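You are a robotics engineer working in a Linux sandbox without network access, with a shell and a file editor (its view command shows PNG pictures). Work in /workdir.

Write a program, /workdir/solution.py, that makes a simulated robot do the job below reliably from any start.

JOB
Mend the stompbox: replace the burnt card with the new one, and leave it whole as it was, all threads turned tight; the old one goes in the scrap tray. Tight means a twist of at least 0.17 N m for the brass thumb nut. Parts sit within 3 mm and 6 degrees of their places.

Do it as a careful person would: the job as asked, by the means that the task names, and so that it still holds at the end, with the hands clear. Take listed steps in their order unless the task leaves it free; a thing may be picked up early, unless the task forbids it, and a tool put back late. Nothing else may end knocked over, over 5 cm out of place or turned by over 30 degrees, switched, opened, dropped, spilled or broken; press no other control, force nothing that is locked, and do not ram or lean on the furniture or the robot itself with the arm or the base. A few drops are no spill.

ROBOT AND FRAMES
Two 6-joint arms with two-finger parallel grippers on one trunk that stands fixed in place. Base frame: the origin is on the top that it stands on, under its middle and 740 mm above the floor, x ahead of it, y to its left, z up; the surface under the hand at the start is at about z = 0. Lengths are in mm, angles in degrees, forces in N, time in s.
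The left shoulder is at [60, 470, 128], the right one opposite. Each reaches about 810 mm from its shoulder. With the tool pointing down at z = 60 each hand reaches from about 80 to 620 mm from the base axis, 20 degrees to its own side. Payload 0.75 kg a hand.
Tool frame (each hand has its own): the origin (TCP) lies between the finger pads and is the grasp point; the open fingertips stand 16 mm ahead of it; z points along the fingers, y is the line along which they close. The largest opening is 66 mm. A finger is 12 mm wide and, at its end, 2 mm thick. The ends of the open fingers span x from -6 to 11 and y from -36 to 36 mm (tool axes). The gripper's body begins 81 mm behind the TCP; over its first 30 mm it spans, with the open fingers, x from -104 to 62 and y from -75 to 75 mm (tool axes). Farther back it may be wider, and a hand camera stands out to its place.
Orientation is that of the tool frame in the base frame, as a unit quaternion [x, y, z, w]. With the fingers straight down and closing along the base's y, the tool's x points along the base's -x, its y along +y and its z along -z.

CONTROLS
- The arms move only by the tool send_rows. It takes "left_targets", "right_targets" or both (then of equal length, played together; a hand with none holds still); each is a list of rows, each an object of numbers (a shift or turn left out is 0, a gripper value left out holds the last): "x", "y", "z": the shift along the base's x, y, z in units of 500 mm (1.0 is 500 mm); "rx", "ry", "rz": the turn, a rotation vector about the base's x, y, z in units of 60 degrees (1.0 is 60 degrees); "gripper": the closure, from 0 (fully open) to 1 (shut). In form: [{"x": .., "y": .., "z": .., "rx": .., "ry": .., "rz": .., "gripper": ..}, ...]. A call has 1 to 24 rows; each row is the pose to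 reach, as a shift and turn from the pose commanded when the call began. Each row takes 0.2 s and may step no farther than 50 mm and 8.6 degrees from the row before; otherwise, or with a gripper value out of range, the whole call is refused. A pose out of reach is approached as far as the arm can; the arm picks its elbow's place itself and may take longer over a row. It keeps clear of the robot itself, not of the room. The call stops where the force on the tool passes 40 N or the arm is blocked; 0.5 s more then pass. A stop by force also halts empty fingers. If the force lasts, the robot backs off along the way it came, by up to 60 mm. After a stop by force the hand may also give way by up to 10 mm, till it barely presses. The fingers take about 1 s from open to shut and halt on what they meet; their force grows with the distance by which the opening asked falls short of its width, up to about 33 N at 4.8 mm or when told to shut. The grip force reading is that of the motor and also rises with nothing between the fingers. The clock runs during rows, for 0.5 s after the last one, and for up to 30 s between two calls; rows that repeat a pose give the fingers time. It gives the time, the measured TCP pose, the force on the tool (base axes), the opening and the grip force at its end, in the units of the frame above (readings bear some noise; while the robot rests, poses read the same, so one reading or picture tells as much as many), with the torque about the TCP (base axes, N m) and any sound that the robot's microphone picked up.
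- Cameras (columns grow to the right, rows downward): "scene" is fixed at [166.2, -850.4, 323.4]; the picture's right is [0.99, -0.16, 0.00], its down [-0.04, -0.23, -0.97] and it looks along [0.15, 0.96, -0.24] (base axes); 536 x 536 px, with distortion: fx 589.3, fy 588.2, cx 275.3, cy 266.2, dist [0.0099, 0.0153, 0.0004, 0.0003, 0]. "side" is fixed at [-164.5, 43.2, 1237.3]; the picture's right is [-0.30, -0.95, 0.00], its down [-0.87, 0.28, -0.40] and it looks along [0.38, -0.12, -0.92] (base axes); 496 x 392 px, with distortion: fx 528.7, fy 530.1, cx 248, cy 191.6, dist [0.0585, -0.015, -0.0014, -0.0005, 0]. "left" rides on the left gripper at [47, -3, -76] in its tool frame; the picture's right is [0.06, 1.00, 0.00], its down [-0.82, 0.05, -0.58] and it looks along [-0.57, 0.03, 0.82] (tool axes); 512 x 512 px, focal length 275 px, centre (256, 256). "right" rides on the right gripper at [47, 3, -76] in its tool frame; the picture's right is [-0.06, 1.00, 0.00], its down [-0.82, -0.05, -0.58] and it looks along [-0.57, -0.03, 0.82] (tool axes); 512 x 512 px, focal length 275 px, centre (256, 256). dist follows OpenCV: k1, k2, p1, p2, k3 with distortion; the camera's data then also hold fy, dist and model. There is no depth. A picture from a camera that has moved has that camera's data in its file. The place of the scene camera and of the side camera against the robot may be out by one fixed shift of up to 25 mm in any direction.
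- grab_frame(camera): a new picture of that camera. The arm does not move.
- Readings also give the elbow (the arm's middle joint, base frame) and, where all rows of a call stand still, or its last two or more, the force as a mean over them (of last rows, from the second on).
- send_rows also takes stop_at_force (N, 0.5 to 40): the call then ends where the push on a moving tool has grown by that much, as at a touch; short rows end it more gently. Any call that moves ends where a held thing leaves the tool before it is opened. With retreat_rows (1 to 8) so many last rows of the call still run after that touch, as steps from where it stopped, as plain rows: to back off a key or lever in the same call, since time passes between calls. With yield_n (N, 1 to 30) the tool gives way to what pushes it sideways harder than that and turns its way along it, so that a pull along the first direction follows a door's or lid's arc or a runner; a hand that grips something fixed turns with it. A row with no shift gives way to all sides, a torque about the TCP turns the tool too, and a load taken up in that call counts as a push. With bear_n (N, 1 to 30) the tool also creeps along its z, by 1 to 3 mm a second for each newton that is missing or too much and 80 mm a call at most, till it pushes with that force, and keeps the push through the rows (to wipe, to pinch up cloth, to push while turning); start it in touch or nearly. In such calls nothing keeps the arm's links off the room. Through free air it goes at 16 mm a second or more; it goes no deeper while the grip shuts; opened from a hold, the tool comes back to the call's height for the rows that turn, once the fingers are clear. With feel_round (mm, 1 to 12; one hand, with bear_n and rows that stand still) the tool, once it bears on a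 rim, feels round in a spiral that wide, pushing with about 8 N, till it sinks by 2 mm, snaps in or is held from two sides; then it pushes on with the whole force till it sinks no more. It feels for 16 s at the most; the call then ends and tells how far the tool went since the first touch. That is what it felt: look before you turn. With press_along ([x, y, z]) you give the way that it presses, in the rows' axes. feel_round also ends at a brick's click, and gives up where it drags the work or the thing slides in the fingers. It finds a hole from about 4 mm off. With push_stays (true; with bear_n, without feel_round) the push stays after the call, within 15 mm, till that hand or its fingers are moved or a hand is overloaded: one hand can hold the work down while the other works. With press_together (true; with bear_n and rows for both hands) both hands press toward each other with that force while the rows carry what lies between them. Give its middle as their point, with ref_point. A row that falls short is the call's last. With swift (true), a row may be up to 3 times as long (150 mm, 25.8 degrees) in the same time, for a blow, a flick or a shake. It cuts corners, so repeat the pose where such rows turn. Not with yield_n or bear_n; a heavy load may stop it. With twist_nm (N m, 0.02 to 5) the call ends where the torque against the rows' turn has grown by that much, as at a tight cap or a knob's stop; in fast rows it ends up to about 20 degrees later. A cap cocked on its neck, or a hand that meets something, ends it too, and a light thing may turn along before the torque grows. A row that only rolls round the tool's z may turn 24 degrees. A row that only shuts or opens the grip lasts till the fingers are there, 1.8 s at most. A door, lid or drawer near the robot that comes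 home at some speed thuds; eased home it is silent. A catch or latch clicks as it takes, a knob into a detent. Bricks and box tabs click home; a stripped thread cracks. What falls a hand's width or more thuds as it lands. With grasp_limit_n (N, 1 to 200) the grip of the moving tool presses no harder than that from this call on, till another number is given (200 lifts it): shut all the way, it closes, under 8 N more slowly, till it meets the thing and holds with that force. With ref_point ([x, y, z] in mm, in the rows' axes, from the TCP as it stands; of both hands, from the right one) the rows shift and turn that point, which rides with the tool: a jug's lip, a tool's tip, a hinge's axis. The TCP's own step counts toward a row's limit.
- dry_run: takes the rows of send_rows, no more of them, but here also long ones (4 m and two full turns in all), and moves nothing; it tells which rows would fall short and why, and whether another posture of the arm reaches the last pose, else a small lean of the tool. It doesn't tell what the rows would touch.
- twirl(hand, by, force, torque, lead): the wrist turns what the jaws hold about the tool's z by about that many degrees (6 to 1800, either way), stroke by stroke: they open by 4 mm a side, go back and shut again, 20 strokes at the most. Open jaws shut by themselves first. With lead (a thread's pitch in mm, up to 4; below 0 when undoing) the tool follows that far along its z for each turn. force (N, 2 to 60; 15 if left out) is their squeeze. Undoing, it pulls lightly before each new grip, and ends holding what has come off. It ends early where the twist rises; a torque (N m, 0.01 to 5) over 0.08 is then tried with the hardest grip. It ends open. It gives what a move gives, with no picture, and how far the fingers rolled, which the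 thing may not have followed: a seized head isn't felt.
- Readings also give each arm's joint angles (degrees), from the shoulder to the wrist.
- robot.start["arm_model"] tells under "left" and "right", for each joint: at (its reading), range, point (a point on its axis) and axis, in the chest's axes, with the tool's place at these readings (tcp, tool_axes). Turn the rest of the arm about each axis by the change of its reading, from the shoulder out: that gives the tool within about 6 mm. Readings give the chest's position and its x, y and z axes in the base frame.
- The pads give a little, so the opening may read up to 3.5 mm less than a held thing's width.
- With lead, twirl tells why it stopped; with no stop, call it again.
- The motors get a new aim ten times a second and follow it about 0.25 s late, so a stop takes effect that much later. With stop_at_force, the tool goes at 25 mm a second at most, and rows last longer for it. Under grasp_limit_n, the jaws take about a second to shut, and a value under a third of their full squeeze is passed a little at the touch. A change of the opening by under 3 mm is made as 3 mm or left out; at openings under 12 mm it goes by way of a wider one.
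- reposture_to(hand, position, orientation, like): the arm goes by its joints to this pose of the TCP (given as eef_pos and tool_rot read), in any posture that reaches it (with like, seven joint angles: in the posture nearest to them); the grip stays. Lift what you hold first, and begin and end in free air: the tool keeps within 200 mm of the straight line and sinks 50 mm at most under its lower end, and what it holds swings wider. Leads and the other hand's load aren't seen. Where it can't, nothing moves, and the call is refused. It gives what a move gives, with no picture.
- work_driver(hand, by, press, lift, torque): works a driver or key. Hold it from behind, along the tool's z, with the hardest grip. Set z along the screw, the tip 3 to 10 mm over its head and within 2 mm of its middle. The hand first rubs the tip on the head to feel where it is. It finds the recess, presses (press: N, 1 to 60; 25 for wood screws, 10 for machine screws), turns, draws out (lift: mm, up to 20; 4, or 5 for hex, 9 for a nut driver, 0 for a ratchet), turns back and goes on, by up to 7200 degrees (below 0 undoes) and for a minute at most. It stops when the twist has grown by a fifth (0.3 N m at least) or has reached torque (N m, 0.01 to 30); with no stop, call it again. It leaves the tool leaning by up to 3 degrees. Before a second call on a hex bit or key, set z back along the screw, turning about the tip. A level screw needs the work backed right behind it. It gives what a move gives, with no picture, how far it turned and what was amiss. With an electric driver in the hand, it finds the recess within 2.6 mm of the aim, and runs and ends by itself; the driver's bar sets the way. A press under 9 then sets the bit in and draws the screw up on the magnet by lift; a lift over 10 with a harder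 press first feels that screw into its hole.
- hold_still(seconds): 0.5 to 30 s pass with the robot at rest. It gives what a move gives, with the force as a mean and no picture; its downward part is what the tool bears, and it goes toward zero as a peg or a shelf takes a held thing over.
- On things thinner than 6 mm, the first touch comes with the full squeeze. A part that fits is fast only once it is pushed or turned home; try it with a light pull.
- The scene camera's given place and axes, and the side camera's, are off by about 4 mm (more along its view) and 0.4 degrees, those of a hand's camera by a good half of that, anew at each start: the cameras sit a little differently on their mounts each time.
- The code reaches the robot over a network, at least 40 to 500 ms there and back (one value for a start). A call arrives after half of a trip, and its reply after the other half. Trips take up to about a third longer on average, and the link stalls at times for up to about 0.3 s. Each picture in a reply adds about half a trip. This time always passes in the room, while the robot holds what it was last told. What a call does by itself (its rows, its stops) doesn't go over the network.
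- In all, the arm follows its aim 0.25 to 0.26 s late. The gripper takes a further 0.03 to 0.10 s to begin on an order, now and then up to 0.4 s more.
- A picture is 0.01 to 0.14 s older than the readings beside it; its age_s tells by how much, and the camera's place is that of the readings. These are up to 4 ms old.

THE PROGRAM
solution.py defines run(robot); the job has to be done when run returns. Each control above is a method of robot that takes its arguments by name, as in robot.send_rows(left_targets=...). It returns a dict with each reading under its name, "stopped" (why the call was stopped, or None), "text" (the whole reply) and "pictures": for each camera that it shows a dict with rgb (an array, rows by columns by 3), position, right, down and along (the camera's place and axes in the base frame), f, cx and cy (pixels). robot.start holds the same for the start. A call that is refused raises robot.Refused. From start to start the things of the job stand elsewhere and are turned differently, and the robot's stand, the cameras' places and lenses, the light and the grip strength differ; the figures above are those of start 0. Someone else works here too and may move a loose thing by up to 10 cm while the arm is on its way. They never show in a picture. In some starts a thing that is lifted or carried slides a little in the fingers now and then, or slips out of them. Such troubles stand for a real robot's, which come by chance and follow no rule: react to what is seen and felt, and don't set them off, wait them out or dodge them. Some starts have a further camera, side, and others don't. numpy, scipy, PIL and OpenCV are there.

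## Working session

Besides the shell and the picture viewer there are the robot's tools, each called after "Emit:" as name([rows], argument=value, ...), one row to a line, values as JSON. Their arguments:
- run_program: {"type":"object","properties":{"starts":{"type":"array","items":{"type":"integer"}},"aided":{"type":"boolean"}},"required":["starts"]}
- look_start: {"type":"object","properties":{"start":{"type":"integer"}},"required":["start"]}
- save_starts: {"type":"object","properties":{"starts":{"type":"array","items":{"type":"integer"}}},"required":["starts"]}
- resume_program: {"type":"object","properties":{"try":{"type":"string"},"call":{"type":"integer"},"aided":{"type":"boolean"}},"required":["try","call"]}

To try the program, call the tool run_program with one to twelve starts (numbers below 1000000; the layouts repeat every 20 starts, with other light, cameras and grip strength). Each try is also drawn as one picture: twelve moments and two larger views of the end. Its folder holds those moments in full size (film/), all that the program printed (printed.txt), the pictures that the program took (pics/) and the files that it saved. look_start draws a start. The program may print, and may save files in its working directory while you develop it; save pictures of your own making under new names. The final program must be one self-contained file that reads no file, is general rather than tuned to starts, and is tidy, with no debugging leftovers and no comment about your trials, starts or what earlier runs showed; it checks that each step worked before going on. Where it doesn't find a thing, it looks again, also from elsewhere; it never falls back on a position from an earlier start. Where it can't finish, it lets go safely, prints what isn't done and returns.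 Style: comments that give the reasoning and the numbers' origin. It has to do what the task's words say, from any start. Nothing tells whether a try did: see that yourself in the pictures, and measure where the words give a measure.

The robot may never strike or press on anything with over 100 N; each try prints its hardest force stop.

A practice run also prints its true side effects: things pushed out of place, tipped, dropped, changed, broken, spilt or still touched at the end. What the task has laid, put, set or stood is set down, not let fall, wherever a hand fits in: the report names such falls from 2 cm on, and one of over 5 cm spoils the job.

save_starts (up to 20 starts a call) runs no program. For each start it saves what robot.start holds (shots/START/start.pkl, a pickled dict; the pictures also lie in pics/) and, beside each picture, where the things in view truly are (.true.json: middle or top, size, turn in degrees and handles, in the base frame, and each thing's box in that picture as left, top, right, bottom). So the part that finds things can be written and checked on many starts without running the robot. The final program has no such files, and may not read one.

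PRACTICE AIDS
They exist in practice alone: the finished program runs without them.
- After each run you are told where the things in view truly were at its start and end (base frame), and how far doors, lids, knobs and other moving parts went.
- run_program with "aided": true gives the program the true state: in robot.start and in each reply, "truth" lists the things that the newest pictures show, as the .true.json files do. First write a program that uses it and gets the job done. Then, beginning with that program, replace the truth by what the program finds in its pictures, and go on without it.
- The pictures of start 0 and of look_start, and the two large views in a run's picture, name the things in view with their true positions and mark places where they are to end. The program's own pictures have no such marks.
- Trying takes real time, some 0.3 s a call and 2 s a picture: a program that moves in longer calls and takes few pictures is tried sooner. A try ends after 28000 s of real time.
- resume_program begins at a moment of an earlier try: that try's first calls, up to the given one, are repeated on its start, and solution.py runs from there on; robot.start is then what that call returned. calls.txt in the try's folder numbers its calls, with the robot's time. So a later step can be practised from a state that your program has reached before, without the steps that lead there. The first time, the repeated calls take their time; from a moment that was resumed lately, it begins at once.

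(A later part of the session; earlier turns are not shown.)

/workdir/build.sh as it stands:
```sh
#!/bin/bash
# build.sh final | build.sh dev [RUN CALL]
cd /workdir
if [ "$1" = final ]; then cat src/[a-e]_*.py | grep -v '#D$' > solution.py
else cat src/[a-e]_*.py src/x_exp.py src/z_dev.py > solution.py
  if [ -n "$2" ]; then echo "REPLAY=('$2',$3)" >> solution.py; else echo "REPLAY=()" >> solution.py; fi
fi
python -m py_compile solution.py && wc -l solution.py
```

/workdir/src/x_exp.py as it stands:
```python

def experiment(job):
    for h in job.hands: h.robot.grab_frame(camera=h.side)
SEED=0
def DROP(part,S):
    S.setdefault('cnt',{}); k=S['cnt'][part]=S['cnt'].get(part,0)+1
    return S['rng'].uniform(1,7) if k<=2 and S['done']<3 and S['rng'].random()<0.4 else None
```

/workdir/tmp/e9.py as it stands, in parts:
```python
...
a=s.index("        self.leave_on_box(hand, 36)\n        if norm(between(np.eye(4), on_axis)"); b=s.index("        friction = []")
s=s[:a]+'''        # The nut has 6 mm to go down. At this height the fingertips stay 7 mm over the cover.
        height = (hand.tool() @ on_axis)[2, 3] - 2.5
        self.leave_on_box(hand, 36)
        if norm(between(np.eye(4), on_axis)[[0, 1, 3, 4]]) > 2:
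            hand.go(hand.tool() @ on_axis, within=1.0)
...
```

```bash
cd /workdir && python tmp/t71.py 068 | tail -25; awk '/DROPPED cover/{f=1} f' runs/068_start275/log.txt | grep "SETBACK\|stray at\|any grip\|exact\|park tilt\|free place\|HEARD\|truth\|SHORT\|hold\|DROPPED\|follow\|close" | cut -c1-210 | head -50
```

```text
n 20 k 0.0140 drag 0.037 res 0.032
onset after set-on: pct [-147.75   -10.       0.       9.      16.062   17.788   18.5  ]
final turn after set-on [-131.     10.55   19.     27.5    35.     37.05   38.  ]
seat twist w/o drag [0.231 0.234 0.251 0.266 0.277 0.291 0.307]
('068_start240', 35.0, np.float64(0.25500884854520495)) 18.5 0.23
('068_start272', -131.0, np.float64(0.2736864255725324)) -147.75 0.23
('068_start240', 35.0, np.float64(0.27000876758640774)) 17.75 0.24
('068_start271', 18.0, np.float64(0.2846393865875531)) 0.25 0.25
('068_start278', 34.0, np.float64(0.274156433322782)) 16.25 0.25
low final ('068_start272', -131.0, np.float64(0.2736864255725324)) -147.75 0.23
low final ('068_start271', 18.0, np.float64(0.27073422040180567)) -0.75 0.26
low final ('068_start272', 18.0, np.float64(0.3055006065876207)) -2.75 0.29
low final ('068_start271', 18.0, np.float64(0.2846393865875531)) 0.25 0.25
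low final ('068_start276', 19.0, np.float64(0.27115880398339054)) -1.0 0.28
222 DROPPED cover from [346.4   14.31  80.98]
225 SETBACK the cover slipped out of the fingers
234   #38 close cover 0.53 [352.66  -0.38  34.57] tilt 145 (np.float64(1.0), 172)
234   stray at [344.1    5.31  17.89] tilt 21 room -50 reach 545
234   truth  [329.76  12.84 203.38] f [6.7, -10.9, 4.2] tq 0.02 w 66.0 0.0 q6 59.4 lag 0.14  
234 any grip cost 44 52 tilt 1 against 0 squeeze 21
237   #39 follow 0.34 [ -4.21 -12.16   4.75]
237    exact (array([ 2.47,  0.84,  0.18,  1.39, -0.69, -0.42]), (np.float64(0.9721254355400697), 558))
246 hold cover 55.4
246 SETBACK the cover isn't between the fingers
257   #43 close cover 0.52 [353.66   0.42  35.88] tilt 158 (np.float64(1.0), 176)
257   stray at [346.37   3.79  16.98] tilt 20 room -47 reach 547
257   truth  [329.59  13.16 198.01] f [5.7, -10.1, 4.6] tq 0.07 w 66.0 0.0 q6 59.4 lag 0.38  
257 any grip cost 43 52 tilt 1 against 0 squeeze 20
260   #44 follow 0.40 [ 2.32 -0.53  0.22]
260    exact (array([ 0.1 , -0.26,  0.3 ,  1.18,  1.4 , -0.39]), (np.float64(0.9467353951890034), 551))
267 hold cover 55.8
267 SETBACK the cover isn't between the fingers
280   #48 close cover 0.50 [355.21  -0.05  38.8 ] tilt 144 (np.float64(1.0), 156)
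280   stray at [347.3    3.17  17.  ] tilt 19 room -47 reach 548
280   truth  [325.17  13.82 230.31] f [6.4, -10.2, 4.4] tq 0.04 w 65.6 0.0 q6 59.7 lag 0.27  
280 any grip cost 59 52 tilt 1 against 0 squeeze 19
283   #49 follow 0.37 [ 1.33  0.37 -0.34]
283    exact (array([ 1.56,  1.69,  0.21,  2.35,  0.97, -0.42]), (np.float64(0.984375), 567))
292 hold cover 54.1
292 SETBACK the cover isn't between the fingers
304   #53 close cover 0.51 [349.92   0.5   38.04] tilt 157 (np.float64(1.0), 160)
304   stray at [341.85   5.29  15.95] tilt 21 room -47 reach 544
304   truth  [326.63   3.83 205.01] f [-5.4, -9.4, -6.0] tq 0.06 w 66.0 0.2 q6 60.8 lag -0.25  
304 any grip cost 21 52 tilt 28 against 20 squeeze 0
307   #54 follow 0.29 [11.5   6.43  7.58]
307    exact (array([-0.4 , -5.3 , -2.46, -0.89, -0.72,  0.9 ]), (np.float64(0.9610894941634242), 494))
318 hold cover 51.3
320 park tilt 19.697899746267797 50 left 2.9470421313063533e-08
320 free place cover [ 150. -130.] -60 worth 534 in box [220.5 -57.5]
362 hold burnt card 16.7
367 HEARD pop
412 hold new card 17.0
434 HEARD snap
456 hold cover 51.3
497 hold thumb nut 23.8
638 hold thumb nut 23.5
```

```bash
cd /workdir && for s in 274 277; do echo == $s; grep -B9 -A3 "met something" runs/068_start$s/log.txt | cut -c1-200; done; grep -h -i "force" runs/068_*/printed.txt | head
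```

```text
== 274
233    pry 12  [243.4 -23.8  39. ] f [4.4, 6.2, -0.2] tq -0.13 w 16.8 33.3 q6 32.8 lag -0.44  
234    pry 16  [244.4 -25.1  38.9] f [4.1, 4.6, 0.4] tq -0.08 w 16.8 33.1 q6 27.9 lag -0.39  
235    pry 20  [245.5 -26.3  38.8] f [5.3, 3.1, 0.0] tq -0.09 w 16.8 33.1 q6 22.3 lag -0.43  
236    pry 24  [246.7 -27.   38.4] f [5.3, 4.6, 0.5] tq -0.06 w 17.0 33.1 q6 15.7 lag -0.33  
237    pry 28  [247.7 -28.4  38.8] f [6.0, 3.0, -0.2] tq -0.06 w 17.0 32.9 q6 8.4 lag -0.17  
238 HEARD pop
238    pry 32  [249.2 -27.7  40.6] f [3.8, 1.7, 0.1] tq -0.01 w 17.0 33.1 q6 1.1 lag -0.53 {'heard': 'pop'} 
239 DROPPED burnt card from [236.54 -18.07  22.  ]
241 settled  [243.  -22.6  50.6] f [-3.5, -7.1, -2.0] tq 0.02 w 17.0 32.9 q6 36.9 lag -0.21  
242 SETBACK the right hand met something on its way
243 park tilt 0.26593031648068094 50 left 2.8755120526124957e-08
243 free place burnt card [330. -80.] -155 worth 782 in box [-62.07 126.95]
243 carry [(0, 111), (np.int64(6), 111), (np.int64(6), 63), (np.int64(10), 63), (np.int64(10), 51)] 11
== 277
274    pry 8  [211.1  29.7  46.6] f [-5.6, -17.8, -5.3] tq -0.06 w 16.7 33.6 q6 -70.3 lag -0.15  
275    pry 12  [212.8  30.9  46.3] f [-5.0, -18.1, -6.5] tq -0.04 w 16.7 32.9 q6 -70.5 lag -0.16  
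276    pry 16  [214.2  32.8  45.1] f [-1.7, -8.3, -4.2] tq -0.01 w 16.7 33.1 q6 -70.4 lag -0.03  
277    pry 20  [215.6  36.7  45.9] f [3.1, 5.6, 1.6] tq 0.03 w 16.7 33.4 q6 -69.3 lag 0.10  
278    pry 24  [213.   28.9  47.5] f [-2.3, -5.6, 0.0] tq 0.02 w 16.7 33.2 q6 -69.2 lag 0.01  
279 HEARD pop
279    pry 28  [210.8  21.   47.5] f [0.0, 0.6, 3.8] tq 0.11 w 16.7 32.9 q6 -69.1 lag -0.15 {'heard': 'pop'} 
280 DROPPED burnt card from [212.75  24.56  28.37]
282 settled  [210.4  27.5  57.2] f [-1.0, -5.9, -1.0] tq -0.01 w 17.0 33.0 q6 -69.1 lag -0.06  
283 SETBACK the right hand met something on its way
284 park tilt 0.1278363083635341 50 left 2.8648255714128414e-08
284 free place burnt card [ 160. -140.] -39 worth 720 in box [  61.24 -126.83]
284 carry [(0, 114), (np.int64(6), 114), (np.int64(6), 102), (np.int64(14), 102), (np.int64(14), 90), (np.int64(16), 90), (np.int64(16), 54)] 18
```

```bash
cd /workdir && awk '/===== plug in/{f=1} f' runs/068_start272/log.txt | grep "sunk\|stroke\|tight\|RECENTRE\|HEARD\|rim felt\|=====" | cut -c1-260; cat tmp/t71.py
```

```text
434 ===== plug in the new card t=859
482    rim felt at 0.6 of 12 [-0.91 -0.69  0.65  0.18  0.3   0.02]
482 sunk 11.4
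484 ===== put the cover back t=941
520    rim felt at 10.4 of 10 [-1.27  4.61 10.36  0.62 -0.79 -0.1 ]
526 sunk 4.4 off axis [-0.49  0.04  0.08 -0.2  -0.05  0.  ]
532    stroke  [423.1  37.2  71.7] f [4.5, -4.8, -0.5] tq -0.14 w 23.2 33.1 q6 -149.7 lag -0.51  stompbox 384,-15,29/-96/0 brass thu 423,37,61/-154/0 brass thu 263,-82,9/139/0
538    stroke  [425.7  36.   77.3] f [6.1, -6.0, 3.7] tq -0.14 w 23.2 33.0 q6 -149.9 lag -0.53  stompbox 385,-15,29/-97/0 brass thu 425,36,60/-94/0 brass thu 263,-82,9/139/0
543    stroke  [427.2  35.6  77.6] f [2.9, -3.1, 0.6] tq -0.13 w 23.4 32.9 q6 -150.0 lag -0.50  stompbox 386,-16,29/-98/0 brass thu 426,36,59/-34/0 brass thu 263,-82,9/139/0
543 RECENTRE [4.2 1.1]
571    stroke  [430.2  35.9  76.2] f [-1.9, 2.6, -0.1] tq -0.12 w 23.4 33.4 q6 -150.0 lag -0.23  stompbox 387,-15,29/-98/0 brass thu 427,36,59/27/0 brass thu 263,-82,9/139/0
571 RECENTRE [6.1 5. ]
585    stroke  [426.5  37.7  73.5] f [7.2, -7.7, -0.2] tq -0.12 w 23.2 33.5 q6 -149.8 lag -0.37  stompbox 387,-14,29/-97/0 brass thu 426,37,58/87/0 brass thu 263,-82,9/139/0
589    stroke  [427.6  36.7  76.7] f [11.4, -12.1, 5.1] tq -0.10 w 23.2 33.4 q6 -149.8 lag -0.64  stompbox 387,-15,29/-98/0 brass thu 428,36,57/147/0 brass thu 263,-82,9/139/0
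593    stroke  [425.6  37.6  75.9] f [-4.2, 5.4, -0.5] tq -0.14 w 23.2 32.9 q6 -150.4 lag -0.32  stompbox 387,-15,29/-98/0 brass thu 427,37,56/-154/0 brass thu 263,-82,9/139/0
720 tight [0.12 0.1  0.09 0.09 0.09 0.1  0.1  0.06 0.1 ] 10 [0.08 0.09 0.11 0.16 0.17 0.21 0.24 0.24 0.28 0.3 ]
720 tight  [423.3  35.9  73.6] f [5.3, -8.1, 5.5] tq -0.39 w 23.4 33.0 q6 93.4 lag -1.21  stompbox 387,-14,29/-97/0 brass thu 427,37,55/-86/0 brass thu 263,-82,9/139/0
721 ===== tighten the first nut t=1319
761    rim felt at 10.1 of 10 [-4.08 -2.14 10.09  0.56  0.52  0.09]
770 sunk 4.0 off axis [-1.42 -0.03 -0.02 -0.2  -0.06  0.  ]
777    stroke  [410.9 -73.1  74.2] f [-6.6, -6.5, 0.9] tq -0.17 w 23.8 32.6 q6 149.5 lag 0.45  stompbox 387,-14,29/-98/0 brass thu 427,37,55/-87/0 brass thu 412,-74,61/-167/0
783    stroke  [410.3 -74.2  73.4] f [-1.2, -1.9, 3.0] tq -0.08 w 23.8 33.0 q6 149.8 lag 0.37  stompbox 386,-15,29/-98/0 brass thu 427,37,55/-87/0 brass thu 412,-74,60/-105/0
788    stroke  [410.7 -72.7  72.5] f [-2.6, -3.1, 0.3] tq -0.15 w 23.8 33.6 q6 149.8 lag 0.43  stompbox 386,-15,29/-98/0 brass thu 427,36,55/-87/0 brass thu 412,-75,59/-44/0
791    stroke  [410.5 -73.1  72.1] f [5.6, 6.4, 3.0] tq -0.14 w 23.8 33.5 q6 150.0 lag 0.48  stompbox 386,-15,29/-98/0 brass thu 427,36,55/-87/0 brass thu 411,-75,58/19/0
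794    stroke  [409.3 -73.5  71.3] f [-4.9, -5.2, 1.3] tq -0.12 w 23.4 33.4 q6 149.9 lag 0.55  stompbox 386,-15,29/-98/0 brass thu 427,35,55/-87/0 brass thu 410,-75,57/85/0
797    stroke  [409.1 -72.8  71. ] f [-3.6, -3.0, 0.2] tq -0.18 w 23.2 33.2 q6 149.8 lag 0.72  stompbox 385,-16,29/-99/0 brass thu 427,35,55/-88/0 brass thu 409,-76,56/149/0
800    stroke  [408.6 -72.3  70.5] f [0.6, -0.1, 0.6] tq -0.13 w 23.2 33.2 q6 150.4 lag 0.33  stompbox 385,-16,29/-99/0 brass thu 427,34,55/-88/0 brass thu 409,-76,56/-146/0
847 tight [0.12 0.08 0.1  0.1  0.12 0.1  0.09 0.1  0.1 ] 35 [0.07 0.08 0.11 0.12 0.13 0.18 0.23 0.3  0.26 0.37]
847 tight  [409.6 -75.8  71.6] f [0.1, -1.1, -0.3] tq -0.47 w 23.4 33.1 q6 -18.5 lag 0.80  stompbox 387,-15,29/-98/0 brass thu 427,36,55/-87/0 brass thu 412,-75,55/113/0
848 ===== tighten the second nut t=1550
851 ===== see that the burnt card is still in the tray t=1554
854 ===== end cpu 97 t=1558
import pickle,sys,glob,re,numpy as np
from scipy.spatial.transform import Rotation as R
np.set_printoptions(linewidth=200,precision=3,suppress=True)
rows=[];ends=[]
for d in sorted(sum([glob.glob('/workdir/runs/'+p+'*') for p in sys.argv[1:]],[])):
    c=pickle.load(open(d+'/calls.pkl','rb')); L=open(d+'/log.txt').read().split('\n')
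    k0=None
    for l in L:
        m=re.match(r'(\d+) sunk .* off axis',l)
        if m: k0=int(m[1])
        m=re.match(r'(\d+) tight \[([^\]]*)\] (\d+) \[([^\]]*)\]',l)
        if not m: continue
        k=int(m[1]); n=int(m[3]); s='left' if 'left_targets' in c[k][1] else 'right'
        fr=np.mean(np.array(m[2].split(),float)[1:]); p=np.array(c[k][2][s+'_eef_pos'])
        def rel(j):
            T=c[j][2]['truth']; b=[t for t in T if t['name']=='stompbox'][0]; u=min([t for t in T if t['name']=='brass thumb nut'],key=lambda t:np.linalg.norm(np.array(t['centre'])-p))
            return u['yaw']-b['yaw']
        def tw(j):
            r=c[j][2]; return -R.from_quat(r[s+'_tool_rot']).as_matrix()[:,2]@r[s+'_torque']-fr
        try: r0=rel(k0); A=np.array([((r0-rel(j)+180)%360-180,tw(j)) for j in range(k-min(n,22)+1,k+1)]); fin=(r0-rel(k+1)+180)%360-180
        except Exception as e: print('skip',d[-12:]); continue
        rows.append(A); ends.append((d[-12:],fin,A[-3:,1].mean()))
    del c
# align each nut by its own onset
from scipy.optimize import minimize_scalar
k,drag=0.014,0.04
for it in range(4):
    on=[]
    for A in rows:
        g=np.arange(A[-1,0]-45,A[-1,0],0.25); e=[np.sum((A[:,1]-drag-k*np.maximum(A[:,0]-x,0))**2) for x in g]; on.append(g[np.argmin(e)])
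    X=np.concatenate([np.maximum(A[:,0]-o,0) for A,o in zip(rows,on)]); Y=np.concatenate([A[:,1] for A in rows])
    k,drag=np.polyfit(X,Y,1)
on=np.array(on); fin=np.array([e[1] for e in ends])
print('n',len(rows),'k %.4f drag %.3f res %.3f'%(k,drag,np.std(Y-drag-k*X)))
print('onset after set-on: pct',np.percentile(on,[0,5,25,50,75,95,100]))
print('final turn after set-on',np.percentile(fin,[0,5,25,50,75,95,100]))
t=k*(fin-on); print('seat twist w/o drag',np.percentile(t,[0,5,25,50,75,95,100]))
for i in np.argsort(t)[:5]: print(ends[i],on[i],'%.2f'%t[i])
for i in np.argsort(fin)[:5]: print('low final',ends[i],on[i],'%.2f'%t[i])
```

```bash
cd /workdir && cp src/x_exp.py bak/x_exp_drop.py && printf '\ndef experiment(job): pass\nSEED=0\ndef DROP(part,S): return None\n' > src/x_exp.py && ./build.sh final && awk 'length>120{print FILENAME": "FNR": "length}' solution.py; grep -n "say(\|rep(\|dbg\|LOG\|TRUTH\|truth\|#D\|open(\|pickle\|trial\|start [0-9]" solution.py; python -m pyflakes solution.py 2>&1 | head; cat src/a_vis.py
```

```text
1916 solution.py
3:The arms are soft, and their readings are millimetres and degrees from the truth, while the seats leave under a
python3.13: No module named pyflakes
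"""Mend the stompbox: two thumb nuts and the cover off, the burnt card into the tray, the new one in, all back on.

The arms are soft, and their readings are millimetres and degrees from the truth, while the seats leave under a
millimetre of play. So each hand measures what it works on with its own camera, by fitting the thing's outline to the
picture, and finds the last millimetre by touch. The fixed cameras are too far off to help.

Each step checks its result by sight, grip width, sound or torque. If it has failed, the hands are freed, any part that
has slipped or been moved is searched for and stood on the bench, and the step begins again.
"""
from contextlib import suppress
from itertools import product

import cv2
import numpy as np
from numpy.linalg import norm
from scipy.ndimage import maximum_filter1d
from scipy.spatial.transform import Rotation


class Setback(Exception):
    """A step didn't work. The hands are cleared, and it is begun again."""


# ---------------------------------------------------------------- poses (4 x 4; mm and degrees)

def pose(xyz=(0, 0, 0), yaw=0.0, turn=None):
    """A pose from a place and either a yaw or a rotation vector."""
    T = np.eye(4)
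    T[:3, :3] = Rotation.from_rotvec((0, 0, yaw) if turn is None else turn, degrees=True).as_matrix()
    T[:3, 3] = xyz
    return T


def inv(T):
    out = np.eye(4)
    out[:3, :3] = T[:3, :3].T
    out[:3, 3] = -T[:3, :3].T @ T[:3, 3]
    return out


def apply(T, points):
    return np.asarray(points, float) @ T[:3, :3].T + T[:3, 3]


def between(A, B):
    """The shift and the turn (a rotation vector), both in base axes, that lead from pose A to pose B."""
    return np.r_[B[:3, 3] - A[:3, 3], Rotation.from_matrix(B[:3, :3] @ A[:3, :3].T).as_rotvec(degrees=True)]


def moved_by(T, change):
    out = pose(turn=change[3:]) @ T
    out[:3, 3] = T[:3, 3] + change[:3]
    return out


def turned(T, turn):
    return moved_by(T, np.r_[0, 0, 0, turn])


def raised(T, by):
    return pose((0, 0, by)) @ T


def yaw_of(T):
    return np.degrees(np.arctan2(T[1, 0] - T[0, 1], T[0, 0] + T[1, 1]))


def righting(T):
    """The turn that brings the z axis of T upright."""
    axis = np.cross(T[:3, 2], [0, 0, 1])
    return np.degrees(np.arctan2(norm(axis), T[2, 2])) * axis / (norm(axis) + 1e-9)


def levelled(T, about=(0, 0, 0)):
    """T, turned upright about one of its own points."""
    T = T @ pose(about)
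    return turned(T, righting(T)) @ pose(np.negative(about))


def on_end(T):
    """Whether the x axis of T, which runs along a part, is within 18 degrees of the vertical."""
    return abs(T[2, 0]) > 0.95


def wrap(angle, period=360.0):
    return (angle + period / 2) % period - period / 2


DOWN = pose(turn=(0, 180, 0))

# ---------------------------------------------------------------- shapes

# Typical colours of the parts in the hands' pictures. Shiny faces mirror the room, so their colour is unknown.
COLOURS = {
    'table': (125, 121, 107), 'orange': (175, 88, 43), 'black': (36, 33, 30), 'brass': (135, 100, 36),
    'green': (47, 85, 47), 'white': (205, 202, 180), 'wood': (182, 150, 100), 'pale': (150, 143, 130),
    'yellow': (195, 153, 55), 'blue': (42, 66, 105), 'cream': (200, 185, 145), 'plate': (108, 104, 98),
    'tarnish': (102, 88, 48), 'burnt': (60, 48, 33), 'singed': (128, 117, 91),
    'glint': (245, 220, 125), 'bore': (26, 18, 8), 'unknown': (0, 0, 0),
}
NAMES = list(COLOURS)
UNKNOWN = NAMES.index('unknown')


def shade_free(rgb):
    """Log colour as two hue axes and a brightness axis; the last counts little, as shadows change it."""
    axes = np.array([[0.71, -0.71, 0.0], [0.41, 0.41, -0.82], [0.2, 0.2, 0.2]], np.float32)
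    return np.log(np.asarray(rgb, np.float32) + 12.0) @ axes.T


PALETTE = shade_free([COLOURS[name] for name in NAMES])


class Solid:
    """A convex body between two level outlines (counter-clockwise), with its faces and edges.

    Its outline is searched for no farther off than scope (mm), so that it isn't mixed up with a like neighbour.
    """

    def __init__(self, low, high, colour, scope=np.inf):
        low, high = np.asarray(low, float), np.asarray(high, float)
        self.low, self.high, n = low, high, len(low)
        ring, after = np.arange(n), (np.arange(n) + 1) % n
        normals = np.vstack([np.cross(low[after] - low, high - low),
                             np.cross(high[1] - high[0], high[2] - high[1]),
                             -np.cross(low[1] - low[0], low[2] - low[1])])
        self.normals = normals / norm(normals, axis=1, keepdims=True)
        self.offsets = np.sum(self.normals * np.vstack([low, high[:1], low[:1]]), axis=1)
        self.starts = np.vstack([high, low, low])
        self.ends = np.vstack([high[after], low[after], high])
        self.faces = np.c_[np.tile(ring, 3), np.r_[np.full(n, n), np.full(n, n + 1), (ring - 1) % n]]
        self.middle = np.vstack([low, high]).mean(axis=0)
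        self.radius = norm(np.vstack([low, high]) - self.middle, axis=1).max()
        self.colour = NAMES.index(colour)
        self.scope = scope
        self.is_mark = scope < np.inf and high[0, 2] - low[0, 2] < 0.5


def block(x, y, long, wide, z0, z1, colour, scope=np.inf, bevel=0.0):
    """A block whose top is smaller than its foot by bevel on every side."""
    corners = np.array([[-1, -1, 0], [1, -1, 0], [1, 1, 0], [-1, 1, 0]])
    half = np.array([long / 2, wide / 2, 0])
    return Solid(corners * half + [x, y, z0], corners * (half - bevel) + [x, y, z1], colour, scope)


def drum(x, y, r0, r1, z0, z1, colour, scope=np.inf):
    """A round body, as a prism of 20 sides that lie as much inside the circle as outside it."""
    a = np.radians(np.arange(0, 360, 18))
    ring = 1.006 * np.c_[np.cos(a), np.sin(a), 0 * a]
    return Solid(r0 * ring + [x, y, z0], r1 * ring + [x, y, z1], colour, scope)


def placed(shape, T, scope=np.inf):
    return [Solid(apply(T, solid.low), apply(T, solid.high), NAMES[solid.colour], min(solid.scope, scope))
            for solid in shape]


def cast(shape, eyes, rays, depth, colour):
    """Lower depth and set colour wherever a ray meets a solid of the shape sooner."""
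    eyes = np.broadcast_to(eyes, rays.shape)
    length2 = np.sum(rays * rays, axis=1)
    for solid in shape:
        to = solid.middle - eyes
        near = np.flatnonzero(np.sum(to * to, axis=1) - np.sum(rays * to, axis=1) ** 2 / length2 < solid.radius ** 2)
        if len(near):
            slope = rays[near] @ solid.normals.T
            slope[np.abs(slope) < 1e-9] = 1e-9
            t = (solid.offsets - eyes[near] @ solid.normals.T) / slope
            enter = np.where(slope < 0, t, 0).max(axis=1)
            hit = (enter < np.where(slope >= 0, t, 1e6).min(axis=1)) & (enter < depth[near])
            depth[near[hit]], colour[near[hit]] = enter[hit], solid.colour


def swatches(shape, counts):
    """Spots of the shape as seen from above, so many of each colour; 'table' spots lie within 12 mm round it."""
    corners = np.vstack([solid.starts for solid in shape])
    spots = np.random.default_rng(0).uniform(corners.min(axis=0) - 12, corners.max(axis=0) + 12, (8000, 3))
    spots[:, 2] = 200
    depth, colour = np.full(len(spots), 1e6), np.zeros(len(spots), int)
    cast(shape, spots, np.tile([0.0, 0.0, -1.0], (len(spots), 1)), depth, colour)
    spots[:, 2] = np.where(depth < 1e6, 200 - depth, corners[:, 2].max() / 2)
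    return {name: spots[colour == NAMES.index(name)][:count] for name, count in counts.items()}


# ---------------------------------------------------------------- fitting a shape to a picture

class Fit:
    """A fitted pose, the share and number of outline points that found their edge, and the pose's spread."""

    def __init__(self, T, share=0.0, count=0, spread=(np.inf,) * 6):
        self.T, self.share, self.count, self.spread = T, share, count, np.array(spread)


class View:
    """A picture of a hand's camera. All poses given to it are in the camera's frame.

    front lists what the hand brings into the picture (its fingers and its part), as pairs of shape and pose.
    read is the camera's own pose as given, and pose the same as its hand has corrected it.
    """

    def __init__(self, picture):
        self.f, self.centre = picture['f'], np.array([picture['cx'], picture['cy']]) - 0.5
        self.size = np.array(picture['rgb'].shape[1::-1])
        self.smooth = cv2.GaussianBlur(picture['rgb'].astype(np.float32), (0, 0), 0.6)
        self.logs, self.likes = shade_free(cv2.GaussianBlur(self.smooth, (0, 0), 1.2)), {}
        self.read = pose(picture['position'])
        u, _, vt = np.linalg.svd(np.array([picture['right'], picture['down'], picture['along']]).T)
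        self.read[:3, :3] = u @ vt
        self.pose, self.front = self.read, []

    def scene(self, things):
        return [(thing.shape, inv(self.pose) @ thing.pose) for thing in things]

    def pixels(self, points):
        return points[..., :2] / np.maximum(points[..., 2:], 1e-3) * self.f + self.centre

    def within(self, pixels, margin):
        return np.all((pixels > margin) & (pixels < self.size - 1 - margin), axis=-1)

    def sample(self, pixels):
        x, y = np.moveaxis(pixels.astype(np.float32), -1, 0)
        return cv2.remap(self.smooth, x, y, cv2.INTER_LINEAR, borderMode=cv2.BORDER_REPLICATE)

    def cast(self, pixels, scene):
        """Depth and colour of the nearest solid of the scene at each pixel."""
        rays = np.c_[(pixels - self.centre) / self.f, np.ones(len(pixels))]
        depth, colour = np.full(len(pixels), 1e6), np.zeros(len(pixels), int)
        for shape, T in scene:
            cast(shape, inv(T)[:3, 3], rays @ T[:3, :3], depth, colour)
        return depth, colour

    def clear(self):
        """For each pixel, whether the hand leaves it free; the picture's border counts as hidden."""
        x, y = np.meshgrid(np.arange(4, self.size[0], 8), np.arange(4, self.size[1], 8))
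        free = (self.cast(np.c_[x.ravel(), y.ravel()], self.front)[0] > 1e5).reshape(x.shape)
        free = cv2.resize(free.astype(np.float32), tuple(map(int, self.size))) > 0.8
        free[[0, -1]] = free[:, [0, -1]] = False
        return free

    def likeness(self, name):
        """For each pixel, how like that colour it is, from 0 to 1."""
        if name not in self.likes:
            # The light's cast changes a hue by about 0.05 and a shadow the brightness by up to 0.4;
            # a sheen pales a colour by up to a third of its distance from the table's grey.
            colour = PALETTE[NAMES.index(name)]
            a, b = (colour - PALETTE[0])[:2]
            vivid = np.hypot(a, b)
            axes = np.array([[a, b, 0], [-b, a, 0], [0, 0, vivid]]) / vivid
            spread = [0.12 + 0.25 * vivid, 0.11, dict(white=0.22, cream=0.22, burnt=0.22, black=0.3).get(name, 0.45)]
            apart = norm((self.logs - colour) @ axes.T / spread, axis=2)
            self.likes[name] = np.clip(2 - apart, 0, 1)
            if name == 'brass':
                self.likes[name] = np.maximum(self.likes[name], self.likeness('glint'))
        return self.likes[name]

    def search(self, spots, T, radius, turn, step):
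        """Scores and poses, best first, at which the picture shows the spots' colours, shifting in T's plane.

        The first colour is the part's own: 'table' and 'black' spots may show any other. Bare table scores below 0.
        """
        free, own = self.clear(), self.likeness(next(iter(spots)))
        votes = {name: np.dstack([0.15 - own if name in ('table', 'black') else self.likeness(name) - 0.45,
                                  np.ones_like(own)]) * free[..., None] for name in spots}
        size = max(norm(points[:, :2], axis=1).max() for points in spots.values())
        shifts = np.mgrid[-radius:radius + 0.1:step, -radius:radius + 0.1:step, 0:1].reshape(3, -1).T @ T[:3, :3].T
        if radius > size:
            shifts = shifts[self.within(self.pixels(T[:3, 3] + shifts), 0)]
        yaws = np.linspace(-turn, turn, 1 + 2 * int(np.ceil(np.radians(turn) * size / step / 1.3)))
        sums = np.zeros((len(yaws), len(shifts), 2))
        for total, yaw in zip(sums, yaws):
            for name, points in spots.items():
                at = self.pixels((apply(T @ pose(yaw=yaw), points) + shifts[:, None]).astype(np.float32))
                at = np.clip(np.rint(at), 0, self.size - 1).astype(int)
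                total += votes[name][at[..., 1], at[..., 0]].sum(axis=1)
        found, best = [], sums[..., 0].max(axis=0)
        while len(found) < 3 and best.max(initial=0) > 0:
            k = best.argmax()
            j = sums[:, k, 0].argmax()
            # The score is the mean over the spots in sight, reckoned as half of them at least.
            score = best[k] / max(sums[j, k, 1], sum(map(len, spots.values())) / 2)
            found.append((score, pose(shifts[k]) @ T @ pose(yaw=yaws[j])))
            best[norm(shifts - shifts[k], axis=1) < size] = 0
        return found

    def outline(self, shape, T, others, reach):
        """Points 3 px apart on the shape's visible outlines, the normal at each and the colour step across it."""
        eye = inv(T)[:3, 3]
        points, along, middles = [np.zeros((0, 3))], [np.zeros((0, 3))], [np.zeros((0, 3))]
        for solid in shape:
            away = eye - solid.middle
            scale = self.f / norm(away)
            if solid.colour == UNKNOWN or solid.scope * scale < max(reach - 2, 2.5):
                continue
            # Seen at less than 25 degrees, a flat mark is too narrow to show edges.
            if solid.is_mark and away[2] < 0.42 * norm(away):
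                continue
            facing = solid.normals @ eye > solid.offsets
            rim = facing[solid.faces[:, 0]] != facing[solid.faces[:, 1]]
            a, b = solid.starts[rim], solid.ends[rim]
            length = norm(b - a, axis=1)
            count = np.floor(length * scale / 3 + 0.7).astype(int)
            edge = np.repeat(np.arange(len(a)), count)
            share = (np.arange(len(edge)) - np.repeat(np.cumsum(count) - count, count) + 0.5) / count[edge]
            points.append(a[edge] + share[:, None] * (b - a)[edge])
            along.append((b - a)[edge] / length[edge, None])
            middles.append(np.tile(solid.middle, (len(edge), 1)))
        points, along, middles = np.vstack(points), np.vstack(along), np.vstack(middles)
        seen = apply(T, points)
        at = self.pixels(seen)
        tangent = self.pixels(apply(T, points + 0.1 * along)) - at
        normal = tangent[:, ::-1] * [1, -1] / (norm(tangent, axis=1, keepdims=True) + 1e-9)
        normal *= np.sign(np.sum(normal * (at - self.pixels(apply(T, middles))), axis=1))[:, None]
        keep = self.within(at, 4) & (seen[:, 2] > 20)
        points, seen, at, normal = points[keep], seen[keep], at[keep], normal[keep]
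        # Only a plain step counts: one colour for some 1.5 px on either side, and nothing in front.
        probes = np.vstack([at + s * normal for s in (-0.05, -1.2, 0.3, 1.8)])
        depth, colour = (v.reshape(4, -1) for v in self.cast(probes, [(shape, T), *others, *self.front]))
        step = PALETTE[colour[2]] - PALETTE[colour[0]]
        keep = ((np.minimum(depth[0], depth[2]) > seen[:, 2] - 1.5) & (colour[0] == colour[1])
                & (colour[2] == colour[3]) & np.all(colour != UNKNOWN, axis=0) & (norm(step, axis=1) > 0.12))
        return points[keep], normal[keep], step[keep]

    def edges(self, at, normal, step, reach):
        """How far along its normal each expected edge is found, and how clearly (1: as expected)."""
        s = np.arange(-reach - 2.0, reach + 2.1, 0.5)
        tangent = normal[:, ::-1] * [1, -1]
        line = at[:, None] + s[None, :, None] * normal[:, None]
        rgb = sum(self.sample(line + k * tangent[:, None]) for k in (-1, 0, 1)) / 3
        logs = shade_free(rgb)
        size = norm(step, axis=1)[:, None]
        change = logs[:, 7:-1] - logs[:, 1:-7]
        match = np.einsum('nsk,nk->ns', change, step) / size
        astray = np.sqrt(np.maximum(np.sum(change ** 2, axis=2) - match ** 2, 0))
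        clear = (match - 0.6 * astray) / size
        s = s[4:-4]
        best = np.argmax(np.minimum(clear, 0.6 + 0.2 * clear) * (1 - 0.4 * (s / reach) ** 2), axis=1)
        rows = np.arange(len(at))
        # The log picks the edge but shifts it to the dark side; the mean place of the plain change doesn't.
        window = np.clip(best[:, None] + 4 + np.arange(-4, 5), 0, rgb.shape[1] - 1)
        local = rgb[rows[:, None], window]
        rise = np.maximum(np.einsum('nsk,nk->ns', np.diff(local, axis=1), local[:, -1] - local[:, 0]), 0) ** 2
        return s[best] + rise @ (np.arange(8) * 0.5 - 1.75) / (rise.sum(axis=1) + 1e-9), clear[rows, best]

    def fit(self, shape, T, slack, reaches, pivot, others=()):
        """Move the shape from T till its outlines lie on the picture's edges, searched within each reach (px).

        slack is how far T may be out (mm along and degrees about the shape's axes, at pivot).
        """
        start, moved = T @ pose(pivot), np.zeros(6)
        prior = np.diag(1 / np.square(np.array(slack, float)))
        result = Fit(T)
        for reach in reaches:
            points, normal, step = self.outline(shape, T, others, reach)
            if len(points) < 12:
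                result = Fit(T)
                continue
            at = self.pixels(apply(T, points))
            offset, clear = self.edges(at, normal, step, reach)
            found = at + offset[:, None] * normal
            trust = np.clip((clear - 0.12) / 0.3, 0, 1)
            for scale in np.geomspace(reach / 2, max(reach / 8, 0.4), 5):
                seen = apply(T, points)
                miss = np.sum((found - self.pixels(seen)) * normal, axis=1)
                pull = np.c_[normal, -np.sum(normal * seen[:, :2], axis=1) / seen[:, 2]] * self.f / seen[:, 2:]
                pull = pull @ start[:3, :3]
                lever = (seen - apply(T, pivot)) @ start[:3, :3]
                J = np.c_[pull, np.radians(np.cross(lever, pull))]
                # Neighbours share their errors, so a point counts as 1.5 px of noise.
                weight = trust / (1 + (miss / scale) ** 2) ** 2 / 1.5 ** 2
                H = J.T @ (J * weight[:, None]) + prior
                moved += np.linalg.solve(H, J.T @ (weight * miss) - prior @ moved)
                T = start @ pose(moved[:3], turn=moved[3:]) @ pose(-np.asarray(pivot, float))
            good = (clear > 0.2) & (np.abs(miss) < 1.0)
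            result = Fit(T, good.mean(), int(good.sum()), np.sqrt(np.diag(np.linalg.inv(H))))
            result.dbg = (points, normal, found, trust, miss, good)  #D
        return result
```

```bash
cd /workdir && cat src/b_stray.py
```

```text
# ---------------------------------------------------------------- finding a part that has fallen

def hand_points(opening):
    """Points along the fingers' edges and on the gripper's body, in the tool's frame."""
    edges = [np.linspace(solid.low, solid.high, 12).reshape(-1, 3) for solid in fingers(opening)]
    return np.vstack(edges + [np.mgrid[-104:62:7j, -75:75:6j, -111:-81:2j].reshape(3, -1).T])


class Relief:
    """The heights of the bench and of what is on it, 3 mm apart; each thing counts as margin mm wider than it is."""

    def __init__(self, things, floor, back, shoulders, margin):
        self.things, self.floor, self.back = things, floor, back
        # The robot keeps a hand 75 mm from the axis of its trunk, and up to 90 from that of an arm's foot.
        self.posts = [((0, 0), 75)] + [(shoulder[:2], 90) for shoulder in shoulders]
        x, y = np.mgrid[-60:660:3, -540:540:3]
        spots = np.c_[x.ravel(), y.ravel(), np.full(x.size, 200.0)]
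        depth = np.full(len(spots), 200.0 - floor)
        for thing in things:
            down = np.tile(-thing.pose[2, :3], (len(spots), 1))
            cast(thing.shape, apply(inv(thing.pose), spots), down, depth, np.zeros(len(spots), int))
        width = 2 * (margin // 3) + 1
        disc = cv2.getStructuringElement(cv2.MORPH_ELLIPSE, (width, width))
        self.heights = cv2.dilate(200 - depth.reshape(x.shape), disc)

    def clearance(self, points):
        """How far the lowest of each set of points is above it."""
        cells = np.clip(np.rint((points[..., :2] + (60, 540)) / 3), 0, np.array(self.heights.shape) - 1).astype(int)
        return (points[..., 2] - self.heights[cells[..., 0], cells[..., 1]]).min(axis=-1)

    def headroom(self, points):
        """The clearance, also from the leaflet, which may rise at 54 degrees behind x = back."""
        return np.minimum(self.clearance(points), (points[..., 2] - 1.37 * (points[..., 0] - self.back)).min(axis=-1))

    def room(self, points):
        """The headroom, or the distance from the robot itself if that is less."""
        gaps = [norm(points[..., :2] - axis, axis=-1).min(axis=-1) - radius for axis, radius in self.posts]
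        return np.min([self.headroom(points), *gaps], axis=0)


class Stray:
    """What a part looks like from all sides: 150 spots and their colours for each of 300 directions."""

    def __init__(self, shape):
        self.rng, self.shape = np.random.default_rng(0), shape
        z, spiral = np.linspace(-1, 1, 300), np.radians(137.5) * np.arange(300)
        self.directions = np.c_[np.sqrt(1 - z * z) * np.cos(spiral), np.sqrt(1 - z * z) * np.sin(spiral), z]
        corners = np.vstack([solid.starts for solid in shape])
        self.middle = (corners.min(axis=0) + corners.max(axis=0)) / 2
        self.size = norm(corners - self.middle, axis=1).max()
        spots, colours, areas = [], [], []
        # This sequence fills a square evenly, however early it is cut off.
        square = (np.arange(3000)[:, None] * [0.7548777, 0.5698403] % 1 * 2 - 1) * self.size
        for direction in self.directions:
            eyes = self.middle + 200 * direction + square @ np.linalg.svd(direction[None])[2][1:]
            depth, colour = np.full(len(eyes), 1e6), np.zeros(len(eyes), int)
            cast(shape, eyes, np.tile(-direction, (len(eyes), 1)), depth, colour)
            hits = np.resize(np.flatnonzero(depth < 1e6), 150)
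            spots.append(eyes[hits] - depth[hits, None] * direction - self.middle)
            colours.append(colour[hits])
            areas.append(np.mean(depth < 1e6))
        self.spots, self.colours, self.areas = np.array(spots, np.float32), np.array(colours), np.array(areas)
        self.hull = corners[np.argmax(corners @ self.directions[::5].T, axis=0)] - self.middle

    def votes(self, view, relief):
        """For each colour and pixel, how much better it explains the pixel than the known things; and their depth."""
        x, y = np.meshgrid(np.arange(4, view.size[0], 8), np.arange(4, view.size[1], 8))
        depth, expected = view.cast(np.c_[x.ravel(), y.ravel()], view.scene(relief.things))
        depth, expected = depth.reshape(x.shape), expected.reshape(x.shape)
        # A greyish patch with no sharp edge within 12 px is bare table, however deep the shadow on it.
        sharp = norm(np.gradient(view.logs[..., 2]), axis=0) > 0.02
        greyish = norm((view.logs - PALETTE[0])[..., :2], axis=2) < 0.25
        known = np.maximum(greyish * (1 - cv2.dilate(np.float32(sharp), np.ones((25, 25)))), 0.45)
        for colour in set(expected.ravel()) - {0, UNKNOWN}:
            near = cv2.resize(cv2.dilate(np.float32(expected == colour), np.ones((5, 5))), tuple(map(int, view.size)))
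            known = np.maximum(known, near * view.likeness(NAMES[colour]))
        votes, free = np.zeros((len(NAMES), *known.shape), np.float32), view.clear()
        for colour in set(self.colours.ravel()) - {UNKNOWN}:
            votes[colour] = (view.likeness(NAMES[colour]) - known) * free
        return votes, depth

    def climb(self, views, relief, turns, middle, near, free):
        """Let the best of these poses climb to where the part best explains the pictures; free ones also turn and rise.

        Gives the best pose and the mean vote for it (0.55 at most). The cameras' places disagree by a few mm,
        so the part's middle may differ a little from picture to picture. Votes against count little at first,
        or poses that are out of sight would beat those that are nearly right.
        """
        evidence = [self.votes(view, relief) for view in views]

        def judge(strict):
            R, mean = turns.as_matrix().astype(np.float32).transpose(0, 2, 1), middles.mean(axis=0)
            # Most parts land upright, and few on their ends. The readings' heights are good to 10 mm.
            doubt = 0.01 * (1 - R[:, 2, 2]) + 0.2 * np.maximum(np.abs(R[:, 0, 2]) - 0.6, 0)
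            doubt += 0.005 * np.maximum(np.abs(relief.clearance(self.hull @ R + mean[:, None])) - 10, 0)
            # The leaflet's drawings look like the parts themselves.
            doubt += 0.05 * np.maximum(mean[:, 0] - relief.back - 15, 0) + 0.001 * np.var(middles, axis=0).sum(axis=1)
            # Parts fall 35 mm at most, and seldom bounce farther than 40.
            doubt += 0.0015 * np.maximum(norm((mean - near)[:, :2], axis=1) - 40, 0)
            worth, means = 0, []
            for view, (votes, depth), at in zip(views, evidence, middles):
                k = np.argmax(np.einsum('nij,nj->ni', R, view.pose[:3, 3] - at) @ self.directions.T, axis=1)
                seen = self.spots[k] @ (R @ np.float32(view.pose[:3, :3]))
                seen += np.float32(apply(inv(view.pose), at))[:, None]
                x, y = np.moveaxis(np.clip(np.rint(view.pixels(seen)), 0, view.size - 1).astype(int), -1, 0)
                vote = votes[self.colours[k], y, x] * (depth[y // 8, x // 8] > seen[..., 2] - 15)
                vote = np.maximum(vote, strict * vote)
                means.append(vote.mean(axis=1))
                # Each spot counts by the pixels that it covers.
                cover = self.areas[k, None] / np.maximum(np.sum(seen ** 2, axis=2), 1e4)
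                worth += np.sum(cover * (vote - doubt[:, None]), axis=1)
            return worth, np.median(means, axis=0)

        middles, best = np.array([middle] * len(views)), np.arange(len(middle))
        worth, vote = judge(0.1)
        for kept, step, strict in np.geomspace((300, 5, 0.1), (12, 0.25, 10), 30):
            best = np.repeat(best[np.argsort(-worth[best])[:int(kept)]], 24)
            size = 2 + len(views), len(best)
            change = self.rng.normal(0, step, (*size, 3)) * (self.rng.random((*size, 1)) < 0.35)
            change[:, ::24] = 0
            turns = Rotation.from_rotvec(1.5 * free * change[0] / self.size) * turns[best]
            middles = middles[:, best] + (change[1] + 0.7 * change[2:]) * (1, 1, free)
            worth, vote = judge(min(strict, 1))
            # Each pose leaves only its best variant, so that unlike poses stay in the race.
            best = worth.reshape(-1, 24).argmax(axis=1) + np.arange(0, len(worth), 24)
        k = worth.argmax()
        self.dbg = middles[:, k] - middles[:, k].mean(axis=0)  #D
        return pose(middles[:, k].mean(axis=0), turn=turns[k].as_rotvec(degrees=True)) @ pose(-self.middle), vote[k]

    def locate(self, views, relief, near, radius, count=40000):
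        """Climb from random poses that rest on the relief within radius of near."""
        tilts = self.rng.normal(0, 1, (count, 3)) * [1, 1, 0] * self.rng.choice([0.05, 0.3, 2.0], (count, 1))
        yaws = self.rng.uniform(-np.pi, np.pi, (count, 1)) * [0, 0, 1]
        turns = Rotation.from_rotvec(tilts) * Rotation.from_rotvec(yaws)
        middle = near + self.rng.uniform(-radius, radius, (count, 3))
        middle[:, 2] -= relief.clearance(self.hull @ turns.as_matrix().transpose(0, 2, 1) + middle[:, None])
        return self.climb(views, relief, turns, middle, near, free=True)

    def follow(self, view, relief, T):
        """Shift a known pose to suit a new picture. Its colours say little about distance and turn, so these stay."""
        middle, eye = apply(T, self.middle), view.pose[:3, 3]
        starts = middle + self.rng.normal(0, (4, 4, 0), (30, 3))
        T, vote = self.climb([view], relief, Rotation.from_matrix([T[:3, :3]] * 30), starts, middle, free=False)
        ray = apply(T, self.middle) - eye
        return pose(ray * (norm(middle - eye) / norm(ray) - 1)) @ T, vote
```

```bash
cd /workdir && python - <<'E'
import ast,re,collections
src=open('solution.py').read(); t=ast.parse(src)
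words=collections.Counter(re.findall(r'[A-Za-z_]\w*',src))
defs=set()
for n in ast.walk(t):
    if isinstance(n,(ast.FunctionDef,ast.ClassDef)): defs.add(n.name)
    if isinstance(n,ast.Name) and isinstance(n.ctx,ast.Store): defs.add(n.id)
    if isinstance(n,ast.Attribute) and isinstance(n.ctx,ast.Store): defs.add(n.attr)
print('used once:',[d for d in defs if words[d]<2])
for f in ast.walk(t):
    if isinstance(f,ast.FunctionDef):
        st={n.id for n in ast.walk(f) if isinstance(n,ast.Name) and isinstance(n.ctx,ast.Store)}|{a.arg for a in f.args.args}
        ld={n.id for n in ast.walk(f) if isinstance(n,ast.Name) and isinstance(n.ctx,ast.Load)}
        u=st-ld-{'_','self'}
        if u: print(f.name,u)
E
cp solution.py bak/solution_final_069.py; cp -r src bak/src_19; md5sum solution.py
```

```text
used once: []
search {'total'}
ccf51c45de403ef9e382ece3514e1fb5  solution.py
```

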